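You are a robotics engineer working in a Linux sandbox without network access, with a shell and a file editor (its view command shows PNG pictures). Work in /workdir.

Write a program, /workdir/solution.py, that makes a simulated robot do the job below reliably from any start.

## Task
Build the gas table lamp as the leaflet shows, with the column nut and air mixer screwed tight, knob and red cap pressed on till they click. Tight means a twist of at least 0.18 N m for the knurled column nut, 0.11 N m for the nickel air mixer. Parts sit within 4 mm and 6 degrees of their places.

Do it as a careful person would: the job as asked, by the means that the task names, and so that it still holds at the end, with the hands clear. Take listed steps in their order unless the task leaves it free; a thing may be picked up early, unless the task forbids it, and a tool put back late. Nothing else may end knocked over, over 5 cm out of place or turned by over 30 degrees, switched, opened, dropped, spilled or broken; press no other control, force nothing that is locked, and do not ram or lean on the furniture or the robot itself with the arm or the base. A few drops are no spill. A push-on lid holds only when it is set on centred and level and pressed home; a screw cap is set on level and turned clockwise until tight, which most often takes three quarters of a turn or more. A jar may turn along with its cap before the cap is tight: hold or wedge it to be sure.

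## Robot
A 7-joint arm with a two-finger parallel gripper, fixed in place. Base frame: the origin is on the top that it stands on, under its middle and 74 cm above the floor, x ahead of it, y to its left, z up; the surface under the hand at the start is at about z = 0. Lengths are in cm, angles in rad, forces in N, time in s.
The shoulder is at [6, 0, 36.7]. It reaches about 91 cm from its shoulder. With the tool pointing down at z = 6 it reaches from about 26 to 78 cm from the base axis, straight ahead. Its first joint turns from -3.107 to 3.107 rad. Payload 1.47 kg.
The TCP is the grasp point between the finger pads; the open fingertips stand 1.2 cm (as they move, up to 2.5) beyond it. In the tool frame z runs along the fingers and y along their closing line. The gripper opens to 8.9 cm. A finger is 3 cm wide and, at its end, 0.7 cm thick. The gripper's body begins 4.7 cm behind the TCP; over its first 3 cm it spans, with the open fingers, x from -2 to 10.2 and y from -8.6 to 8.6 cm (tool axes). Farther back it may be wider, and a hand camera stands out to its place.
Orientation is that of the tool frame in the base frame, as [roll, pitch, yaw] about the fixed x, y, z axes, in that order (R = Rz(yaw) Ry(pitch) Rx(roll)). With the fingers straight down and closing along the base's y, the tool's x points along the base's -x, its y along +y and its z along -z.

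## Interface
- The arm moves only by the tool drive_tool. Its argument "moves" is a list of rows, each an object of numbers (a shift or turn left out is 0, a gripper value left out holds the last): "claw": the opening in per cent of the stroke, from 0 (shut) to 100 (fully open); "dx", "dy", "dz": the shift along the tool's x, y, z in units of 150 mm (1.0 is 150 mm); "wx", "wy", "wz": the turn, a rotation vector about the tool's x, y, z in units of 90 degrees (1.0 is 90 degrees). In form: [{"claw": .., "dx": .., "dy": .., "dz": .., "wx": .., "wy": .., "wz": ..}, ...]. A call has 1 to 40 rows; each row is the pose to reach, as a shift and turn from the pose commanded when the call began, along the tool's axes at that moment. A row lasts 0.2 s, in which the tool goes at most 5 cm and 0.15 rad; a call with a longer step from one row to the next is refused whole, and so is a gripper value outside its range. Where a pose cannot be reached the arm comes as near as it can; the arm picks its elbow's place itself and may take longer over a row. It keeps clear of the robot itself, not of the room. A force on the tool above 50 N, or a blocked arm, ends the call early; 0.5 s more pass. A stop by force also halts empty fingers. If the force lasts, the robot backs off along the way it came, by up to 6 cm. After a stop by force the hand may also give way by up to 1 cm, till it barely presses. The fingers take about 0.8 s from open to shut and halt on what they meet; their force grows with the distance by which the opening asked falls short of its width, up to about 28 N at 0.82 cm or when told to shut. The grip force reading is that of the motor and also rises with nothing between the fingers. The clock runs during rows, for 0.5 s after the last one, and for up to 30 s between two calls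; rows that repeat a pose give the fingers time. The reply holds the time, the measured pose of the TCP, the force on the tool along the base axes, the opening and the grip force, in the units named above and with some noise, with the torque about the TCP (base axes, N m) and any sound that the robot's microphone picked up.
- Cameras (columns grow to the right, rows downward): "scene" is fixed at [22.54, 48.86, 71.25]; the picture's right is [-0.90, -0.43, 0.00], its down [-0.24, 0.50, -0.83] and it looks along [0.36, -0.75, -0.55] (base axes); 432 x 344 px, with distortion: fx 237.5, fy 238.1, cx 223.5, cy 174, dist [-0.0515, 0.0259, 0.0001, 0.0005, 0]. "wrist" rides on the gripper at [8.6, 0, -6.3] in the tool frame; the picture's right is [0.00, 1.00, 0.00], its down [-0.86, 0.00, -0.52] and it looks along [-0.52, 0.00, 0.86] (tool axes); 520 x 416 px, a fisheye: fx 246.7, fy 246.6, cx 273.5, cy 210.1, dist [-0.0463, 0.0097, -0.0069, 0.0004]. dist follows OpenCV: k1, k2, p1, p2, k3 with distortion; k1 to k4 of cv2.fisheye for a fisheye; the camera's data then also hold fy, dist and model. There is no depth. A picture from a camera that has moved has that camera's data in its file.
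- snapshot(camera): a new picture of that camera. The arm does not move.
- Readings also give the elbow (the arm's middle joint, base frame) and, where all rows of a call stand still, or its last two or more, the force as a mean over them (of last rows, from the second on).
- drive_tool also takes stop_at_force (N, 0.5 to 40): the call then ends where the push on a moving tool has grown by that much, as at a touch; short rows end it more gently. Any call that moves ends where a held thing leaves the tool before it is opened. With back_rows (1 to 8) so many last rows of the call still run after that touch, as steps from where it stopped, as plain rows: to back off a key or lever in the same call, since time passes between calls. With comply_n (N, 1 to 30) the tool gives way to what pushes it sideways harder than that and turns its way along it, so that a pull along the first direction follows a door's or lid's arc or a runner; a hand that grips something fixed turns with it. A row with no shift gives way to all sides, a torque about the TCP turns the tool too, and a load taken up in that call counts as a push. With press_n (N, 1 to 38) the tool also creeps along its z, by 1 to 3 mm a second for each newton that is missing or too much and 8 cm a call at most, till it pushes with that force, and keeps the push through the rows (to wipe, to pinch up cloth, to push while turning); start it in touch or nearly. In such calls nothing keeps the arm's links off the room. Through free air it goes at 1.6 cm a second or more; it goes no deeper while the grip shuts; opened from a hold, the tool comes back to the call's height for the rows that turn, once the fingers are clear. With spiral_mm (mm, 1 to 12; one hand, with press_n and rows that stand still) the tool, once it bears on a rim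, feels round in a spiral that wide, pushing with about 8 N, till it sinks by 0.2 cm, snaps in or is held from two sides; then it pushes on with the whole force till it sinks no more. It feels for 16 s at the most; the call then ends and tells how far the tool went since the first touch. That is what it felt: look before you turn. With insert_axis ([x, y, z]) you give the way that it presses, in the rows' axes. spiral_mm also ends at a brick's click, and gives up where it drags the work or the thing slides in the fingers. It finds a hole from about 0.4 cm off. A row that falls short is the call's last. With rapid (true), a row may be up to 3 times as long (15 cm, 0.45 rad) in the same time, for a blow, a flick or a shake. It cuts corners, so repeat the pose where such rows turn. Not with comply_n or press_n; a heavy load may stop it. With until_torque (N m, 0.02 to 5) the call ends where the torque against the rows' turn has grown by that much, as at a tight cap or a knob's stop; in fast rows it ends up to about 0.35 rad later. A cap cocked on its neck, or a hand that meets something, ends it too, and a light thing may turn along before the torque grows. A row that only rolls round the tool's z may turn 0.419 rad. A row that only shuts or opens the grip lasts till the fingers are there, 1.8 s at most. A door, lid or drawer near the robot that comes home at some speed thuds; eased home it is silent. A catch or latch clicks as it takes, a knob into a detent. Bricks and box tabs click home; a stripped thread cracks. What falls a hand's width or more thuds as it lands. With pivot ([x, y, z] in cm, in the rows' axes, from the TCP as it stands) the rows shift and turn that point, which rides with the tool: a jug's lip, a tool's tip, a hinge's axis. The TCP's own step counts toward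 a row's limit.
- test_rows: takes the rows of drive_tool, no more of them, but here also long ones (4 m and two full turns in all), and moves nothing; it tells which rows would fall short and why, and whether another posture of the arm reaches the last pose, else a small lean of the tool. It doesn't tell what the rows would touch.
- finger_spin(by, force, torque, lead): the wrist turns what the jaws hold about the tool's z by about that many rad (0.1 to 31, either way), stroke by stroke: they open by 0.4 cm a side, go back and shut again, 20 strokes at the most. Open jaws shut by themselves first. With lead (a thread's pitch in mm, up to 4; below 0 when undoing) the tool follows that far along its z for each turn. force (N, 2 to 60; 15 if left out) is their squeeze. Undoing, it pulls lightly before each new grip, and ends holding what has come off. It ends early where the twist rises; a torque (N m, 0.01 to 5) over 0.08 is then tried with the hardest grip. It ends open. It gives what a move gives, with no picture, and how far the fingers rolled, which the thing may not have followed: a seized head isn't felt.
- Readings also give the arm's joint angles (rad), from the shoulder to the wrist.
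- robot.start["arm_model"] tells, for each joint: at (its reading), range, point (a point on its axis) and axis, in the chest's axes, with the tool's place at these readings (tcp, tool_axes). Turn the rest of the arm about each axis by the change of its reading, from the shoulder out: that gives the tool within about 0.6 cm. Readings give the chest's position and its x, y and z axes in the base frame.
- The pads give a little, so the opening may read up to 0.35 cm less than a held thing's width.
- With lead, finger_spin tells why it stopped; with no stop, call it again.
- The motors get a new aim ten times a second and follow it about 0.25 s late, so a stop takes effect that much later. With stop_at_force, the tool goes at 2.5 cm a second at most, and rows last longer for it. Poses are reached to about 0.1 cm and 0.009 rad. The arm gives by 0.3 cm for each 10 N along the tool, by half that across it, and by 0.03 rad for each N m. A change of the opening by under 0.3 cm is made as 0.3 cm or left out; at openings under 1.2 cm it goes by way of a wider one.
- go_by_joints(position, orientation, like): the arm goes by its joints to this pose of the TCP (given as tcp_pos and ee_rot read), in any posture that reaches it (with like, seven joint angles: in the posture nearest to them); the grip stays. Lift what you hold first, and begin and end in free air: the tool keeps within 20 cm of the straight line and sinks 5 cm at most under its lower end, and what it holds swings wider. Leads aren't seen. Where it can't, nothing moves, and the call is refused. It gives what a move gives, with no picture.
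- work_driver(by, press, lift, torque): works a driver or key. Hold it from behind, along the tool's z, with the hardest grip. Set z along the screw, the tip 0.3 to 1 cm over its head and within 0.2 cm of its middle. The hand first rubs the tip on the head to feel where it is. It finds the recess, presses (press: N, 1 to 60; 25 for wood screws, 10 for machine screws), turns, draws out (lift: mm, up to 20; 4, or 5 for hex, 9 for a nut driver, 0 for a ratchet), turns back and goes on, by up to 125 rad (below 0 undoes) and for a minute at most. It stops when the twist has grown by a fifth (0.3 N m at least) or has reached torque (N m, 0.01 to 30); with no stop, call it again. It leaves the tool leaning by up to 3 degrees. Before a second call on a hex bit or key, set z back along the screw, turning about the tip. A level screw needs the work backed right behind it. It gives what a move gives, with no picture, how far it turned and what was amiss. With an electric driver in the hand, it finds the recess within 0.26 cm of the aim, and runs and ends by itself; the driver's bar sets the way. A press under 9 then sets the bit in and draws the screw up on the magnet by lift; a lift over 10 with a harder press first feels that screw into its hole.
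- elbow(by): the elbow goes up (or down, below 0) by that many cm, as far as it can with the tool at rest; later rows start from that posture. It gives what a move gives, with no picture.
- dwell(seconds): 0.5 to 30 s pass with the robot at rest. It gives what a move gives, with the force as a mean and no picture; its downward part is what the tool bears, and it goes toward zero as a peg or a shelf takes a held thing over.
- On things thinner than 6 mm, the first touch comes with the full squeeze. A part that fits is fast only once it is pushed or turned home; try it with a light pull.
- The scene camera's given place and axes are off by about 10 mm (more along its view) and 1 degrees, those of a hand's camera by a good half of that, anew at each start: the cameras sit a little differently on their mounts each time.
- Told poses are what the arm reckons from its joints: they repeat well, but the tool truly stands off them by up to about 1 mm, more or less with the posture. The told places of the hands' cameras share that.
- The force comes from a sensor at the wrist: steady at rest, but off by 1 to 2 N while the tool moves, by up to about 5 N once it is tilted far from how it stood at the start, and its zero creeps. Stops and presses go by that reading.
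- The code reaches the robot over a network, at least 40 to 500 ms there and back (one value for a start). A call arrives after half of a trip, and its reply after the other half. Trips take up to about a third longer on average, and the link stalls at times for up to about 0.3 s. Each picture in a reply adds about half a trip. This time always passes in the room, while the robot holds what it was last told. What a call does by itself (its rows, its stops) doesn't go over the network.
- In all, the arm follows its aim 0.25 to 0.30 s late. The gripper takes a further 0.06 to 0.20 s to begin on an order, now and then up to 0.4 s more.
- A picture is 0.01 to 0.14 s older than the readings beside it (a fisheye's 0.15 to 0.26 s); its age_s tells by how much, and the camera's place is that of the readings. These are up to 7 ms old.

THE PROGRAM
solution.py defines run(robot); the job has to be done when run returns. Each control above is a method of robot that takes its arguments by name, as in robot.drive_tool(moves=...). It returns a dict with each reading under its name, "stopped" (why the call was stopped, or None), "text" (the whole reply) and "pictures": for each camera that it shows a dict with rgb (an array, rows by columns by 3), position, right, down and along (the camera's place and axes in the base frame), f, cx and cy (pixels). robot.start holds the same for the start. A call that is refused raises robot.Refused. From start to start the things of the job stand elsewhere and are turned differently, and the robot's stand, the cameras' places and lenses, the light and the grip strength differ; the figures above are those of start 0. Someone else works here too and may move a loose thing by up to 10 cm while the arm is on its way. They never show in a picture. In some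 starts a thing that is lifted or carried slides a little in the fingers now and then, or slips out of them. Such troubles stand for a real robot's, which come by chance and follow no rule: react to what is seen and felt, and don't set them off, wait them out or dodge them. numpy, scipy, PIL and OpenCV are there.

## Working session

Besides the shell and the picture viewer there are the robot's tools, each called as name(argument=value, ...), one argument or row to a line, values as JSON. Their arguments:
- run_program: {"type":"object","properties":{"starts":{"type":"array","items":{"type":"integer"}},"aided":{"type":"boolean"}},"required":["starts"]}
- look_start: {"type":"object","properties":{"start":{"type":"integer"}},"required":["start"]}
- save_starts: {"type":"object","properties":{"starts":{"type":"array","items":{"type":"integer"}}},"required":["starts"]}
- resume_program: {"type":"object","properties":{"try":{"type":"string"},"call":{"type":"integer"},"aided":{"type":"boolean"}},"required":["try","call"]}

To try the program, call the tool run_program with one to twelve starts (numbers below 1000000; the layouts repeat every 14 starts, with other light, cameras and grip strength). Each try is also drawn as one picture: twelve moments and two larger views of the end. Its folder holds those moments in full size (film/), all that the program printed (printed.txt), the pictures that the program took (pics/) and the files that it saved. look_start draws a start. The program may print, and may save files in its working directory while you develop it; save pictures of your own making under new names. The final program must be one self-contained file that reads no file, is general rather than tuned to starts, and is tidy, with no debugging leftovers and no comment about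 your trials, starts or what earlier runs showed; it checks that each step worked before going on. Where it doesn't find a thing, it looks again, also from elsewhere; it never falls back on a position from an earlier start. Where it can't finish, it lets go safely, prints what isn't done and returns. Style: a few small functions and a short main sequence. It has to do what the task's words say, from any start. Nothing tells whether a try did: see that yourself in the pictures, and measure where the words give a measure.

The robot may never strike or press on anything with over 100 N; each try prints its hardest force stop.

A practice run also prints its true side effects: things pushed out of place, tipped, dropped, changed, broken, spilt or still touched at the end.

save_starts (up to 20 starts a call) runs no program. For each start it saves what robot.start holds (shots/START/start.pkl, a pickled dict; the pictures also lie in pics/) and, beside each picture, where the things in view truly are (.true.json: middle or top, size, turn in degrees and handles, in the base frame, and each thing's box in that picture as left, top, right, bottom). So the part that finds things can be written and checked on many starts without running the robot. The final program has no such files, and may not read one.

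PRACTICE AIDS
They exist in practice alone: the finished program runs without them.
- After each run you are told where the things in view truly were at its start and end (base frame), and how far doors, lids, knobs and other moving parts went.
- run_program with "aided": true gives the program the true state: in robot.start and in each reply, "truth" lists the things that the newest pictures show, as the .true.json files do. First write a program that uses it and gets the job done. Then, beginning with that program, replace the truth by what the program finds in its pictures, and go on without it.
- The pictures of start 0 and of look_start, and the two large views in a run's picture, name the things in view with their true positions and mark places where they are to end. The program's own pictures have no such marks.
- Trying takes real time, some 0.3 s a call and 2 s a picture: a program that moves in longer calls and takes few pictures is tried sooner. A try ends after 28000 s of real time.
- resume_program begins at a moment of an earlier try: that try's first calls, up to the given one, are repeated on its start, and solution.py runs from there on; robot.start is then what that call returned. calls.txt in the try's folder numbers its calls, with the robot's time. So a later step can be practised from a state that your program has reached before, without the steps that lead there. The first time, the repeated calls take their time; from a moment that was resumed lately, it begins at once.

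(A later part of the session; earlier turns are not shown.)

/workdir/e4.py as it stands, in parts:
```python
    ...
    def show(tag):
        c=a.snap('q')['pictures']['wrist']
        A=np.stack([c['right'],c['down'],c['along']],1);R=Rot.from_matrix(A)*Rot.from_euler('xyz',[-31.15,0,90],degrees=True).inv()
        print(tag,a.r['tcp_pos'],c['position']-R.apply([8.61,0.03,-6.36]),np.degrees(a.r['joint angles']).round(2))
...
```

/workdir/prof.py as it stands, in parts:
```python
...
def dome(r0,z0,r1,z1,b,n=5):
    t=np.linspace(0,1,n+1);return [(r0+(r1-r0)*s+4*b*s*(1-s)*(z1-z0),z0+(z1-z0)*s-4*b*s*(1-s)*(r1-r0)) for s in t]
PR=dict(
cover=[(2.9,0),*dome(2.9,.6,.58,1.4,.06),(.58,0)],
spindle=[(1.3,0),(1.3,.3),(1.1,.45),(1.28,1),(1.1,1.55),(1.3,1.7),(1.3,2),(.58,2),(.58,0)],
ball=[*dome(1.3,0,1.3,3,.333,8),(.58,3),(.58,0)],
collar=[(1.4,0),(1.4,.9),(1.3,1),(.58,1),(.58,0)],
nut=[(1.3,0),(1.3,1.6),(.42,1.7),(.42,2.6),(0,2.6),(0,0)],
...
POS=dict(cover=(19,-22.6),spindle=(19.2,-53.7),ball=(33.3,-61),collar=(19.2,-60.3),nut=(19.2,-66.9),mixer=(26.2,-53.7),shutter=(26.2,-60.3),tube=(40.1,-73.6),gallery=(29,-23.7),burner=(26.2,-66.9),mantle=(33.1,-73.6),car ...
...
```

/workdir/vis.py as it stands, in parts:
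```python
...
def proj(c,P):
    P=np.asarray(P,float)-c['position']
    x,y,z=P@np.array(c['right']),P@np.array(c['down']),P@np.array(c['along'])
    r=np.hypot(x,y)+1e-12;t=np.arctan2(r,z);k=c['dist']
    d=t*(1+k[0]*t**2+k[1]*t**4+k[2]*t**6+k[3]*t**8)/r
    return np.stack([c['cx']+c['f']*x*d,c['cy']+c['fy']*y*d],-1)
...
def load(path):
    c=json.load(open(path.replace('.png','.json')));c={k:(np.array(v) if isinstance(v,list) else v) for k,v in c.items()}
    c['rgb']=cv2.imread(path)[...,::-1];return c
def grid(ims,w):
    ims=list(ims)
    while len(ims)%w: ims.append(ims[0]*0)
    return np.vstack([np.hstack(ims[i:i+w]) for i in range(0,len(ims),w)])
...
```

View /workdir/v/a.png

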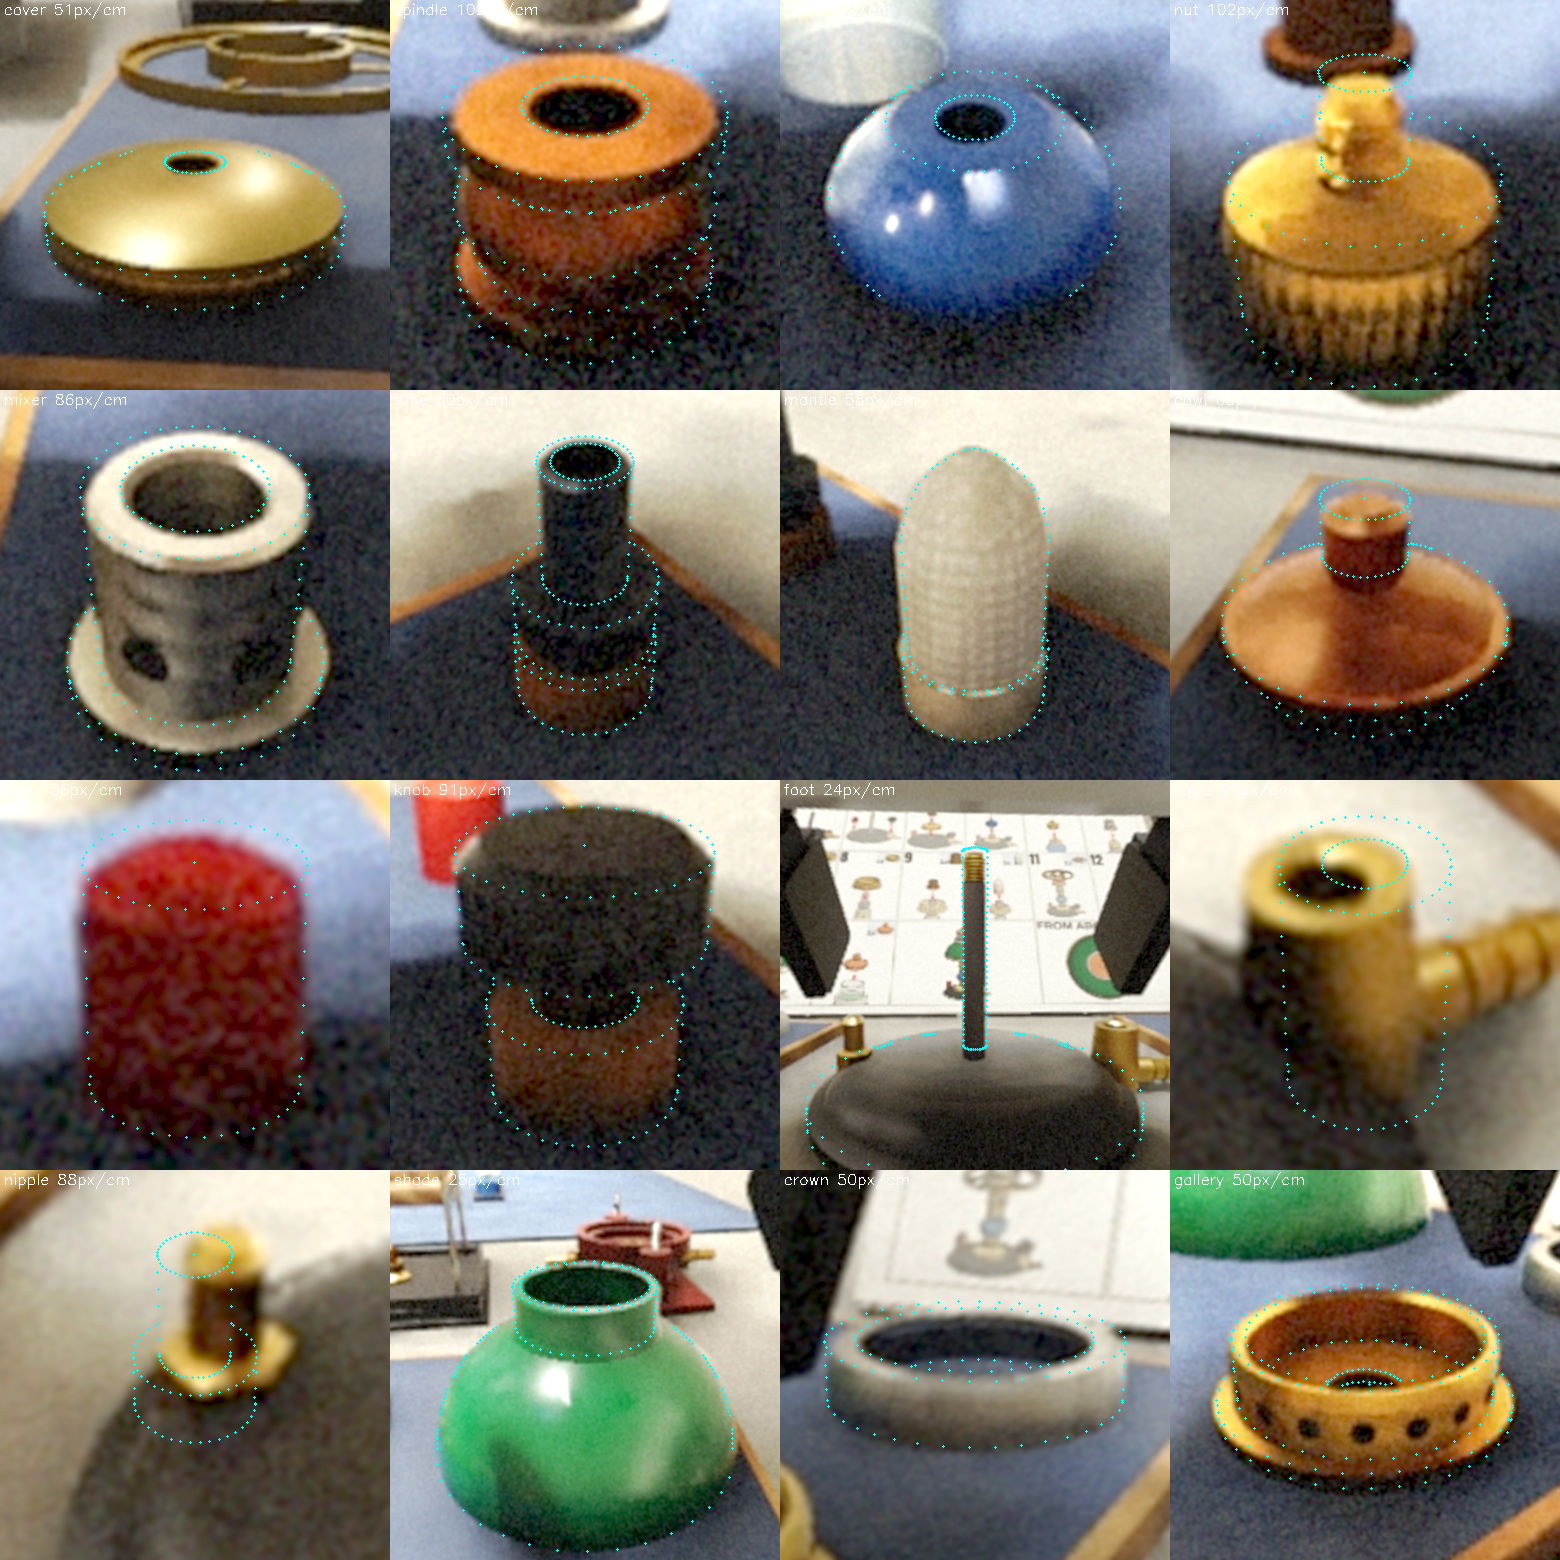

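```bash
cd /workdir; cat > see.py <<'E'
import itertools

import cv2
import numpy as np
from scipy.optimize import least_squares
from scipy.spatial.transform import Rotation

UP = np.array([0.0, 0.0, 1.0])


def unit(v):
    return v / np.linalg.norm(v, axis=-1, keepdims=True)


def lattice(*axes):
    return np.stack(np.meshgrid(*axes, indexing="ij"), -1).reshape(-1, len(axes))


def fingertip(gap):
    """How far the fingertips stand beyond the TCP at this opening; they swing on links."""
    return np.sqrt(5.5 ** 2 - (gap / 2 - 0.9) ** 2) - 3.0


class View:
    """A wrist picture, its edges, and the pose of the hand that took it."""

    def __init__(self, picture, tcp, axes, gap, mount):
        self.lens, self.rgb = picture, picture["rgb"]
        self.tcp, self.axes, self.gap = tcp, axes, gap
        self.set_mount(mount)

    def set_mount(self, mount):
        self.eye = self.tcp + self.axes @ mount[:3]
        self.frame = self.axes @ Rotation.from_rotvec(mount[3:]).as_matrix()
        self.free = self.free_pixels()
        fine = np.dstack([edge_field(self.rgb), np.ones_like(self.free)]) * self.free[..., None]
        self.fields = {"fine": fine, "coarse": cv2.GaussianBlur(fine, None, 2.2)}

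    def project(self, points):
        x, y, z = np.moveaxis(np.float32(points - self.eye) @ np.float32(self.frame), -1, 0)
        radius = np.sqrt(x * x + y * y) + 1e-9
        angle = np.arctan2(radius, z)
        scale = angle * np.polyval(np.float32([*self.lens["dist"][::-1], 1]), np.minimum(angle, 1.3) ** 2) / radius
        return self.lens["cx"] + self.lens["f"] * x * scale, self.lens["cy"] + self.lens["fy"] * y * scale

    def free_pixels(self):
        """Mask, at double size, of what neither the hand nor the lens's rim hides."""
        free = np.zeros(2 * np.array(self.rgb.shape[:2]), np.float32)
        cv2.circle(free, (int(2 * self.lens["cx"]), int(2 * self.lens["cy"])), int(2.06 * self.lens["f"]), 1, -1)
        half, tip = self.gap / 2, fingertip(self.gap)
        boxes = [((-1.6, 1.6), (half - 0.08, half + 1.2), (tip + 0.1, tip - 4.2)),
                 ((-2.0, 2.0), (half + 0.3, half + 3.0), (tip - 3.8, -4.7)),
                 ((-2.0, 3.8), (0.0, 4.5), (-4.6, -6.0))]
        for (xs, ys, zs), side in itertools.product(boxes, (1, -1)):
            corners = self.tcp + lattice(xs, side * np.array(ys), zs) @ self.axes.T
            cv2.fillConvexPoly(free, cv2.convexHull(np.int32(2 * np.column_stack(self.project(corners)))), 0)
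        return free

    def support(self, points, tangents, shifts, field):
        """For each shift of a contour: the edge strength along it, and how many of its points show."""
        du, dv = np.subtract(self.project(points + 0.05 * tangents), self.project(points))
        twice = 2 * np.arctan2(du, -dv)
        u, v = self.project(points + shifts[:, None])
        found = cv2.remap(self.fields[field], 2 * u + 0.5, 2 * v + 0.5, cv2.INTER_LINEAR)
        return np.array([found[..., 0] @ np.cos(twice) + found[..., 1] @ np.sin(twice), found[..., 2].sum(1)])


def edge_field(rgb):
    """Edge strength (0 to 1) times cos and sin of twice the edge's direction, at double size."""
    image = cv2.resize(np.sqrt(rgb.astype(np.float32) + 20), None, fx=2, fy=2, interpolation=cv2.INTER_CUBIC)
    grey = image.mean(2, keepdims=True)
    image = cv2.GaussianBlur(grey + 1.5 * (image - grey), None, 1.2)
    gx, gy = cv2.Scharr(image, -1, 1, 0), cv2.Scharr(image, -1, 0, 1)
    xx, yy, xy = (gx * gx).sum(2), (gy * gy).sum(2), (gx * gy).sum(2)
    size = np.sqrt(xx + yy) + 1e-6
    peak = cv2.GaussianBlur(cv2.dilate(size, np.ones((7, 7))), None, 1.5)
    return np.dstack([xx - yy, 2 * xy]) / (size * (peak + 3 * np.median(size)))[..., None]


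def contour(profile, eye, spacing):
    """Points and tangents of the rims and outlines of a turned shape that show from eye."""
    profile = np.array(profile, float)
    steps = np.diff(profile, axis=0)
    bends = np.abs(np.diff(np.unwrap(np.arctan2(steps[:, 1], steps[:, 0]))))
    rows = []
    for r, z in profile[:-1][np.r_[True, bends > 0.7]]:
        rows += [(r, z, a, 0, 0, 1) for a in np.linspace(0, 2 * np.pi, int(2 * np.pi * r / spacing), endpoint=False)]
    for (r, z), (dr, dz) in zip(profile, steps):
        graze = (r + dr * (eye[2] - z) / dz) / np.hypot(*eye[:2]) if dz > 0 else 1
        count = int(np.hypot(dr, dz) / spacing + 0.7) if abs(graze) < 1 else 0
        rows += [(r + dr * t, z + dz * t, side * np.arccos(graze), dr, dz, 0)
                 for t in (np.arange(count) + 0.5) / max(count, 1) for side in (1, -1)]
    r, z, angle, dr, dz, around = np.array(rows).T
    cos, sin = np.cos(angle + np.arctan2(eye[1], eye[0])), np.sin(angle + np.arctan2(eye[1], eye[0]))
    points = np.column_stack([r * cos, r * sin, z])
    tangents = unit(np.column_stack([dr * cos - around * sin, dr * sin + around * cos, dz]))
    solid = cv2.fillPoly(np.zeros((600, 400), np.uint8), [np.int32(np.round(profile * 50))], 1)
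    rays = 50 * (points[:, None] + unit(eye - points)[:, None] * np.linspace(0.35, 2.8, 32)[:, None] ** 2)
    rays = np.float32(rays)
    shown = ~cv2.remap(cv2.erode(solid, None), np.hypot(rays[..., 0], rays[..., 1]), rays[..., 2].copy(), 0).any(1)
    return points[shown], tangents[shown]


def best_shift(traces, spans, step):
    """The shift, within the spans (vectors), that lays (view, points, tangents) best on the edges."""
    counts = [max(1, round(np.linalg.norm(span) / step)) for span in spans]
    shifts = lattice(*[np.linspace(-1, 1, 2 * n + 1) for n in counts]) @ np.array(spans)
    field = "coarse" if step > 0.12 else "fine"
    strength, shown = sum(view.support(points, tangents, shifts, field) for view, points, tangents in traces)
    scores = strength / np.maximum(shown, 0.5 * sum(len(points) for _, points, _ in traces))
    return shifts[scores.argmax()], scores.max()


def fit(views, profile, place, spans, steps=(0.2, 0.06, 0.015), tilt=np.eye(3)):
    """Where near place the shape's base lies, and how well its contour matches there (0 to 1)."""
    spans = np.array(spans, float)
    for step in steps:
        spacing = (0.4 if step > 0.12 else 0.15) * np.sqrt(np.max(profile) / 2)
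        contours = [contour(profile, (view.eye - place) @ tilt, spacing) for view in views]
        traces = [(view, place + p @ tilt.T, t @ tilt.T) for view, (p, t) in zip(views, contours)]
        shift, score = best_shift(traces, spans, step)
        place, spans = place + shift, unit(spans) * step
    return place, score
E
cat > prof2.py <<'E'
POS.update(valve=(33.1,-45.3),nipple=(33.3,-33.9))
PR.update(
cover=[(2.85,0),*dome(2.9,.65,.55,1.4,.04,3),(.55,0)],
spindle=[(1.3,0),(1.3,.2),(1.1,.45),(1.28,1),(1.1,1.55),(1.25,1.8),(1.25,2),(.55,2),(.55,0)],
ball=[*dome(1.1,0,1.1,3,.39,8),(.55,3),(.55,0)],
nut=[(1.3,0),(1.3,1.3),(.4,1.6),(.4,2.35),(.25,2.6),(0,2.6),(0,0)],
cowl=[(1.9,0),(1.9,.8),(2.4,.8),(2.4,1.05),(.7,2.15),(.7,3.0),(0,3.2),(0,0)],
cap=[(.8,0),(.8,1.6),(0,1.8),(0,0)],
foot=[(6.6,0),(6.6,.6),(6,.9),*dome(5.6,1.2,.5,1.6,.04,2),(.5,10.2),(0,10.2),(0,0)],
valve=[(.9,0),(.9,2.8),(.45,2.8),(.45,0)],
nipple=[(.75,1),(.75,1.6),(.42,1.6),(.42,2.9),(0,3.1),(0,1)],
)
E
cat > pfit.py <<'E'
from see import *
from prof import PR,POS,dome
import pickle,sys
np.set_printoptions(precision=2,suppress=True,linewidth=200)
exec(open('prof2.py').read())
C=pickle.load(open('cal0.pkl','rb'))
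V=[]
for c in C:
    if c['name']=='leaf': continue
    R=Rotation.from_euler('xyz',c['r']['ee_rot']).as_matrix();p=np.array(c['r']['tcp_pos'])
    V.append(View(c,p,R,8.88,np.r_[R.T@(c['position']-p),Rotation.from_matrix(R.T@c['A']).as_rotvec()]))
for n in (sys.argv[1:] or PR):
    b=np.array([*POS[n],0 if n in('foot','valve','nipple') else .95]);pr=np.array(PR[n])
    def vis(v):
        u,w=v.project(b+[[0,0,0],[0,0,pr[:,1].max()]]);return all(0<x<519 and 0<y<415 and v.free[int(2*y),int(2*x)] for x,y in zip(u,w))
    vs=sorted([v for v in V if vis(v)],key=lambda v:np.linalg.norm(v.eye-b))[:14]
    b3,s3=fit(vs,pr,b,np.eye(3)*.3,steps=(.06,.015))
    b2,s=fit(vs,pr,b,np.eye(3)[:2]*.3,steps=(.06,.015))
    bs=[]
    for v in vs:
        d=unit(b2-v.eye);e=unit(np.cross(d,UP));bs.append(fit([v],pr,b2,[e*.1,np.cross(d,e)*.1],steps=(.02,))[0])
    print(n,b3-b,round(s3,2),round(s,2),'scatter',np.std(bs,0))
    cs=[contour(pr,v.eye-q,.1) for v,q in zip(vs,bs)]
    out=''
    for r,z in pr[:-1]:
        g=np.arange(-.16,.161,.02);T=np.zeros((2,len(g),len(g)))
        for v,q,(p,t) in zip(vs,bs,cs):
            k=(abs(np.hypot(p[:,0],p[:,1])-r)<1e-4)&(abs(p[:,2]-z)<1e-4)
            if k.sum()<2: continue
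            for i,dr in enumerate(g): T[:,i]+=v.support(q+p[k]*[1+dr/r,1+dr/r,1],t[k],g[:,None]*UP,'fine')
        if T[1].max()<20: continue
        sc=T[0]/np.maximum(T[1],1);i,j=np.unravel_index((sc-3*(g[:,None]**2+g**2)).argmax(),sc.shape)
        out+=f' ({r:.2f},{z:.2f})>({r+g[i]:.2f},{z+g[j]:.2f}) {sc[8,8]:.2f}>{sc[i,j]:.2f};'
    print('   ',out)
E
time python pfit.py
```

```text
cover [ 0.07  0.03 -0.1 ] 0.61 0.6 scatter [0.05 0.04 0.04]
     (2.85,0.00)>(2.89,-0.04) 0.53>0.58; (2.90,0.65)>(2.88,0.65) 0.73>0.73; (0.55,1.40)>(0.47,1.32) 0.52>0.73;
spindle [ 0.07 -0.02 -0.07] 0.52 0.5 scatter [0.03 0.02 0.02]
     (1.30,0.00)>(1.32,0.02) 0.48>0.48; (1.10,0.45)>(1.04,0.45) 0.38>0.45; (1.10,1.55)>(1.08,1.61) 0.41>0.53; (1.25,2.00)>(1.21,1.96) 0.64>0.69; (0.55,2.00)>(0.47,1.98) 0.59>0.76;
ball [ 0.03  0.06 -0.1 ] 0.38 0.33 scatter [0.04 0.04 0.04]
     (1.10,0.00)>(1.10,-0.02) 0.16>0.16; (0.55,3.00)>(0.49,2.98) 0.50>0.59;
collar [ 0.04  0.   -0.1 ] 0.56 0.52 scatter [0.04 0.05 0.03]
     (1.40,0.00)>(1.34,0.02) 0.40>0.47; (1.40,0.90)>(1.38,0.88) 0.67>0.70; (1.30,1.00)>(1.32,0.98) 0.64>0.65; (0.58,1.00)>(0.54,0.94) 0.62>0.66;
nut [0.02 0.02 0.03] 0.41 0.41 scatter [0.05 0.04 0.03]
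     (1.30,0.00)>(1.30,-0.00) 0.48>0.48; (1.30,1.30)>(1.30,1.30) 0.62>0.62; (0.40,1.60)>(0.38,1.56) 0.18>0.21; (0.25,2.60)>(0.27,2.54) 0.24>0.28;
mixer [ 0.09 -0.05 -0.06] 0.43 0.41 scatter [0.03 0.03 0.03]
     (1.60,0.00)>(1.58,-0.04) 0.50>0.52; (1.60,0.30)>(1.62,0.34) 0.56>0.58; (1.20,0.30)>(1.16,0.34) 0.41>0.56; (1.20,2.80)>(1.16,2.76) 0.41>0.50; (0.78,2.80)>(0.80,2.76) 0.36>0.41;
shutter [ 0.05 -0.05 -0.09] 0.52 0.47 scatter [0.04 0.03 0.04]
     (1.50,0.00)>(1.46,-0.00) 0.48>0.53; (1.50,1.60)>(1.50,1.58) 0.60>0.60; (1.28,1.60)>(1.20,1.50) 0.55>0.62;
tube [ 0.09 -0.08 -0.32] 0.25 0.22 scatter [0.04 0.06 0.05]
     (1.25,0.00)>(1.23,0.04) 0.39>0.42; (1.25,1.20)>(1.27,1.12) 0.11>0.18; (0.70,1.20)>(0.72,1.04) 0.02>0.25; (1.20,1.40)>(1.10,1.48) 0.09>0.25; (1.20,2.60)>(1.18,2.50) 0.08>0.13; (0.70,2.60)>(0.66,2.52) 0.05>0.09; (0.70,4.80)>(0.66,4.74) 0.28>0.38; (0.50,4.80)>(0.48,4.84) 0.37>0.40;
gallery [ 0.   -0.06 -0.03] 0.49 0.49 scatter [0.05 0.04 0.02]
     (2.95,0.00)>(2.93,-0.02) 0.49>0.49; (2.95,0.30)>(2.97,0.32) 0.66>0.68; (2.55,0.30)>(2.57,0.32) 0.45>0.47; (2.55,1.60)>(2.55,1.60) 0.52>0.52; (2.30,1.60)>(2.32,1.60) 0.48>0.49; (2.30,0.30)>(2.28,0.32) 0.58>0.60; (0.78,0.30)>(0.70,0.32) 0.52>0.73;
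burner [ 0.   -0.03 -0.1 ] 0.44 0.39 scatter [0.04 0.04 0.04]
     (1.35,0.00)>(1.31,0.02) 0.56>0.60; (1.35,0.40)>(1.35,0.38) 0.50>0.51; (1.00,0.40)>(0.98,0.40) 0.47>0.48; (1.00,2.00)>(0.98,1.88) 0.36>0.51; (0.80,2.00)>(0.74,2.00) 0.40>0.46;
mantle [ 0.02  0.05 -0.02] 0.37 0.37 scatter [0.04 0.05 0.05]
     (1.35,0.00)>(1.33,-0.02) 0.47>0.48; (1.35,1.20)>(1.37,1.16) 0.30>0.33; (1.25,1.20)>(1.35,1.14) 0.18>0.33;
carrier [ 0.06 -0.08 -0.09] 0.52 0.5 scatter [0.05 0.05 0.03]
     (6.50,0.00)>(6.46,0.04) 0.45>0.50; (6.50,0.80)>(6.52,0.80) 0.61>0.62; (6.25,0.80)>(6.33,0.64) 0.37>0.58; (6.25,0.30)>(6.19,0.30) 0.56>0.67; (5.50,0.30)>(5.52,0.28) 0.69>0.70; (5.50,0.00)>(5.56,0.04) 0.50>0.63; (2.95,0.00)>(2.91,0.02) 0.36>0.42; (2.95,1.10)>(2.97,1.12) 0.63>0.65; (2.65,1.10)>(2.55,1.10) 0.53>0.75;
chimney [ 0.02 -0.02 -0.1 ] 0.23 0.21 scatter [0.02 0.05 0.04]
     (2.20,0.00)>(2.14,0.02) 0.18>0.21; (2.20,10.00)>(2.20,9.96) 0.24>0.26; (2.00,10.00)>(1.96,10.00) 0.28>0.32;
shade [ 0.09 -0.02 -0.18] 0.46 0.41 scatter [0.06 0.05 0.05]
     (6.15,0.00)>(6.13,0.02) 0.55>0.56; (2.60,5.20)>(2.68,5.08) 0.12>0.26; (2.60,6.80)>(2.56,6.70) 0.37>0.48; (2.35,6.80)>(2.29,6.80) 0.61>0.66;
crown [ 0.08 -0.06 -0.15] 0.53 0.48 scatter [0.05 0.04 0.04]
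     (2.95,0.00)>(2.95,-0.00) 0.47>0.47; (2.95,1.20)>(2.85,1.18) 0.46>0.61; (2.35,1.20)>(2.27,1.18) 0.64>0.77;
cowl [ 0.08 -0.02 -0.1 ] 0.41 0.37 scatter [0.03 0.04 0.04]
     (1.90,0.00)>(1.90,0.02) 0.36>0.37; (2.40,0.80)>(2.38,0.78) 0.43>0.43; (2.40,1.05)>(2.42,1.07) 0.58>0.59; (0.70,2.15)>(0.64,1.99) 0.15>0.35; (0.70,3.00)>(0.68,2.94) 0.25>0.30;
cap [ 0.07 -0.03 -0.02] 0.54 0.54 scatter [0.03 0.03 0.04]
     (0.80,0.00)>(0.82,-0.02) 0.55>0.56; (0.80,1.60)>(0.80,1.60) 0.57>0.57;
knob [ 0.07  0.   -0.29] 0.3 0.25 scatter [0.05 0.05 0.03]
     (1.10,0.00)>(1.02,0.02) 0.32>0.39; (1.10,1.20)>(1.08,1.18) 0.18>0.19; (0.60,1.20)>(0.62,1.22) 0.24>0.24; (1.30,2.00)>(1.30,2.00) 0.30>0.30; (1.30,3.00)>(1.30,2.92) 0.29>0.33;
foot [ 0.12  0.   -0.2 ] 0.53 0.47 scatter [0.03 0.04 0.03]
     (6.60,0.00)>(6.56,0.02) 0.61>0.68; (6.60,0.60)>(6.56,0.52) 0.50>0.61; (0.50,1.60)>(0.46,1.62) 0.53>0.57; (0.50,10.20)>(0.42,10.18) 0.26>0.35;
valve [0.08 0.03 0.08] 0.33 0.3 scatter [0.04 0.04 0.05]
     (0.90,0.00)>(0.88,0.02) 0.05>0.06; (0.90,2.80)>(0.92,2.80) 0.50>0.51; (0.45,2.80)>(0.47,2.78) 0.42>0.44;
nipple [0.13 0.02 0.2 ] 0.27 0.23 scatter [0.06 0.06 0.05]
     (0.75,1.00)>(0.69,1.04) 0.20>0.25; (0.75,1.60)>(0.73,1.62) 0.41>0.41; (0.42,1.60)>(0.38,1.60) 0.32>0.34; (0.42,2.90)>(0.34,2.92) 0.29>0.37;
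real	0m22.169s
user	0m20.731s
sys	0m2.418s
```

```bash
cd /workdir; python -c "
from vis import *
C=pickle.load(open('cal0.pkl','rb'))
def top(c,z):
    gx=np.arange(0,40,.1);gy=np.arange(25,-25,-.1);P=np.stack(np.broadcast_arrays(gx[None],gy[:,None],z),-1);uv=proj(c,P).astype('f4')
    im=cv2.remap(c['rgb'][...,::-1],uv[...,0],uv[...,1],cv2.INTER_CUBIC);im=(255*(im/255)**.6).astype('u1');im[::50,::4]=(0,0,255);im[::4,::50]=(0,0,255);return im
d=[pickle.load(open(f'shots/{s}/start.pkl','rb'))['pictures']['wrist'] for s in (2,4)]
cv2.imwrite('v/a.png',grid([top(C[57],10),top(C[51],10),top(d[0],10),top(d[1],10)],4))"
```

```text
(no output)
```

View /workdir/v/a.png

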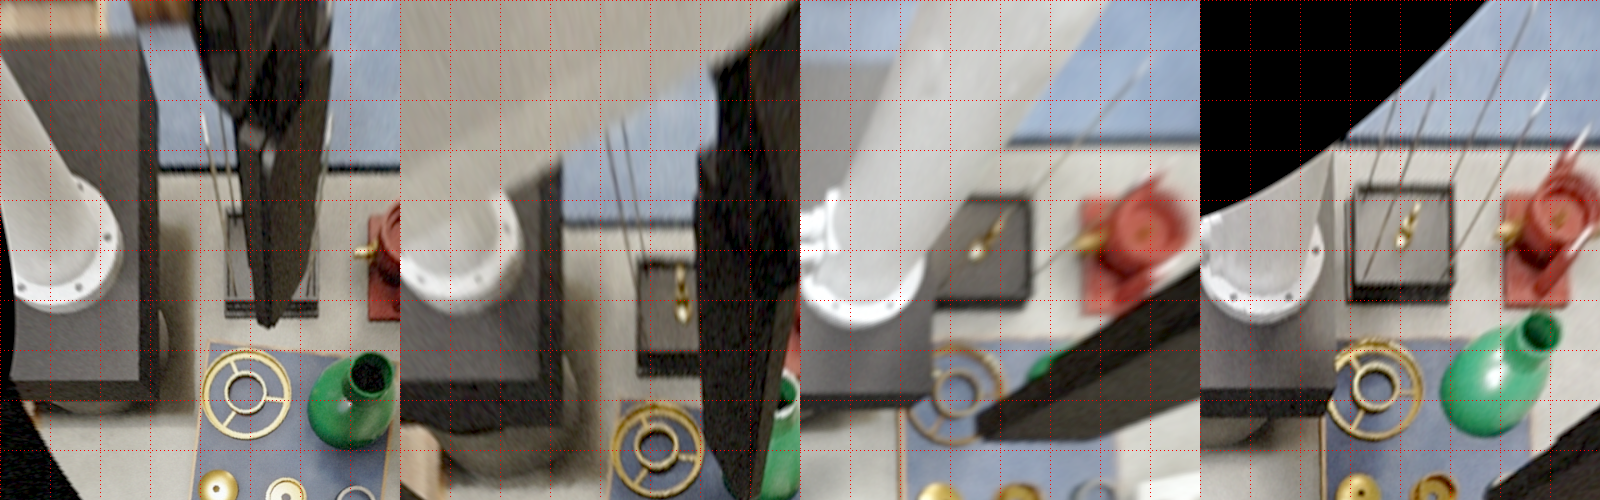

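```bash
cd /workdir; cat > arm.py <<'E'

# ---------------------------------------------------------------- the arm

def hand_axes(bearing, lean):
    """Tool axes with the camera's side toward bearing and the fingers leaning that way (degrees)."""
    return Rotation.from_euler("xyz", [180, -lean, bearing], degrees=True).as_matrix()


def wrap(degrees):
    return (degrees + 180) % 360 - 180


def azimuth(point):
    return np.degrees(np.arctan2(point[1] - SHOULDER[1], point[0] - SHOULDER[0]))


def stretch(tcp, axes):
    """The distance from shoulder to wrist that this pose takes."""
    x, y, z = (SHOULDER - tcp) @ axes
    return np.hypot(np.hypot(x, y) - 7.6, z + 24.7)


class Arm:
    """Moves in base coordinates, and remembers the last readings."""

    def __init__(self, robot):
        self.robot, self.mount, self.claw = robot, MOUNT, 100.0
        self.read(robot.start)
        self.aim, self.aim_axes = self.tcp, self.axes

    def read(self, reply):
        self.reply, self.gap = reply, reply["finger_gap"]
        self.tcp, self.force = np.array(reply["tcp_pos"]), np.array(reply["wrist_force"])
        self.axes = Rotation.from_euler("xyz", reply["ee_rot"]).as_matrix()
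        self.bearing = np.degrees(np.arctan2(self.axes[0, 1], -self.axes[1, 1]))
        self.lean = np.degrees(np.arcsin(self.axes[2, 0]))
        log(reply)  #DEBUG

    def follow(self, poses, **options):
        """Drive through the poses, one a row; False if the arm was stopped on the way."""
        for first in range(0, len(poses), 40):
            rows = []
            for tcp, axes in poses[first:first + 40]:
                shift = (tcp - self.aim) @ self.aim_axes / 15
                turn = Rotation.from_matrix(self.aim_axes.T @ axes).as_rotvec() / (np.pi / 2)
                rows.append(dict(zip(("claw", "dx", "dy", "dz", "wx", "wy", "wz"), map(float, (self.claw, *shift, *turn)))))
            self.read(self.robot.drive_tool(moves=rows, **options))
            arrived = not self.reply["stopped"] and np.linalg.norm(self.tcp - tcp) < 0.4
            trust = 0.25 if arrived and "press_n" not in options else 1.0
            self.aim = tcp + trust * (self.tcp - tcp)
            self.aim_axes = axes @ (Rotation.from_matrix(axes.T @ self.axes) ** trust).as_matrix()
            if not arrived:
                return False
        return True

    def go(self, tcp, bearing=None, lean=None, step=4.0, rest=0, **options):
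        """Move along a line, drawn in where it leaves the reach; the wrist turns within its range."""
        turn = lift = 0
        if bearing is not None:
            out, back = azimuth(tcp), azimuth(self.tcp)
            turn = wrap(bearing - out) - wrap(self.bearing - back) + wrap(out - back)
            lift = lean - self.lean
        count = int(max(np.linalg.norm(tcp - self.aim) / step, np.hypot(turn, lift) / 7.5)) + 1
        poses = []
        for left in 1 - np.arange(1, count + 1) / count:
            axes = self.aim_axes if bearing is None else hand_axes(bearing - left * turn, lean - left * lift)
            point = tcp + left * (self.aim - tcp)
            while stretch(point, axes) > REACH:
                point = point + 0.05 * unit((SHOULDER - point) * [1, 1, 0])
            poses.append((point, axes))
        return self.follow(poses + poses[-1:] * rest, **options)

    def look(self):
        picture = self.robot.snapshot(camera="wrist")["pictures"]["wrist"]
        SHOTS.append((TAG[0], picture, self.tcp, self.axes, self.gap, self.mount))  #DEBUG
        return View(picture, self.tcp, self.axes, self.gap, self.mount)

    def look_from(self, eye, bearing, lean):
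        self.go(eye - hand_axes(bearing, lean) @ self.mount[:3], bearing, lean, rest=2)
        return self.look()
E
cat > dbg.py <<'E'
import pickle, time  #DEBUG
np.set_printoptions(precision=2, suppress=True, linewidth=200)  #DEBUG
SHOTS, TAG, LOG = [], [""], []  #DEBUG
def log(r): LOG.append(f"{TAG[0]} t={r['time']} {r['tcp_pos']} {r['ee_rot']} F={r['wrist_force']} M={r['moment']} g={r['finger_gap']} {r['grip_force']} " + " | ".join(l for l in r['text'].split('\n') if l.split(':')[0] not in ('time','tcp_pos','ee_rot','wrist_force','moment','finger_gap','grip_force','joint angles','elbow','chest position','chest axes') and not l.startswith('joints allow')) + f" ## {r['joint angles']}")  #DEBUG
def dump(): pickle.dump(SHOTS, open('shots.pkl', 'wb')); open('log.txt', 'w').write('\n'.join(LOG)+'\n')  #DEBUG
E
cat > const0.py <<'E'
SHOULDER = np.array([6.0, 0.0, 36.7])
REACH = 64.5
MOUNT = np.r_[8.6, 0.0, -6.35, Rotation.from_euler("xyz", [-31.15, 0, 90], degrees=True).as_rotvec()]
E
cat > e5.py <<'E'
def find_trays(views):
    """Outlines of the blue felt trays in the views, as corner points."""
    xs, ys = np.arange(-40, 90, 0.5), np.arange(-100, 100, 0.5)
    ground = lattice(xs, ys, [0.9]).reshape(len(xs), len(ys), 3)
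    votes = np.zeros(ground.shape[:2])
    for view in views:
        u, v = view.project(ground)
        rgb = cv2.remap(cv2.blur(view.rgb, (3, 3)), u, v, cv2.INTER_LINEAR).astype(float)
        weight = cv2.remap(view.free, 2 * u, 2 * v, cv2.INTER_LINEAR) * (np.linalg.norm(ground - view.eye, axis=2) < 70)
        votes += weight * np.where(rgb[..., 2] > 1.15 * rgb[..., 0] + 3, 2, -1)
    felt = cv2.morphologyEx(np.uint8(votes > 0), cv2.MORPH_OPEN, None)
    boxes = [cv2.minAreaRect(c) for c in cv2.findContours(cv2.morphologyEx(felt, cv2.MORPH_CLOSE, np.ones((7, 7))), cv2.RETR_EXTERNAL, cv2.CHAIN_APPROX_SIMPLE)[0]]
    print([(np.array(b[0])[::-1]/2+[xs[0],ys[0]],np.array(b[1])/2) for b in boxes if min(b[1])>10])
    return [cv2.boxPoints(box)[:, ::-1] / 2 + [xs[0], ys[0]] for box in boxes if 40 < min(box[1]) and max(box[1]) < 76]

def run(robot):
    arm = Arm(robot)
    views = []
    first = azimuth(arm.tcp)
    for turn in (0, 35, -35, 70, -70):
        b = first + turn
        views.append(arm.look_from(np.r_[SHOULDER[:2] + 48 * hand_axes(b, 0)[:2, 0], 44], b, 10))
        trays = find_trays(views)
        if len(trays) == 2 and len(views) > 1: break
    trays.sort(key=lambda t: azimuth(t.mean(0)))
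    middle = np.mean(trays, (0, 1))
    TAG[0] = 'cal'
    for turn in (-140, -70, 0, 70, 140):
        arm.go(np.r_[middle, 22], azimuth(middle) + turn, 0, rest=2); arm.look()
    for tray in trays:
        centre = tray.mean(0)
        for turn in (-40, 0, 40):
            b = azimuth(centre) + turn
            d = hand_axes(azimuth(centre) + 3 * turn, 0)[:2, 0]
            arm.look_from(np.r_[centre + 8 * d, 28], b, 25 if np.linalg.norm(centre) > 50 else 10)
    dump()
E
cat see.py const0.py dbg.py arm.py e5.py > solution.py
```

```text
(no output)
```

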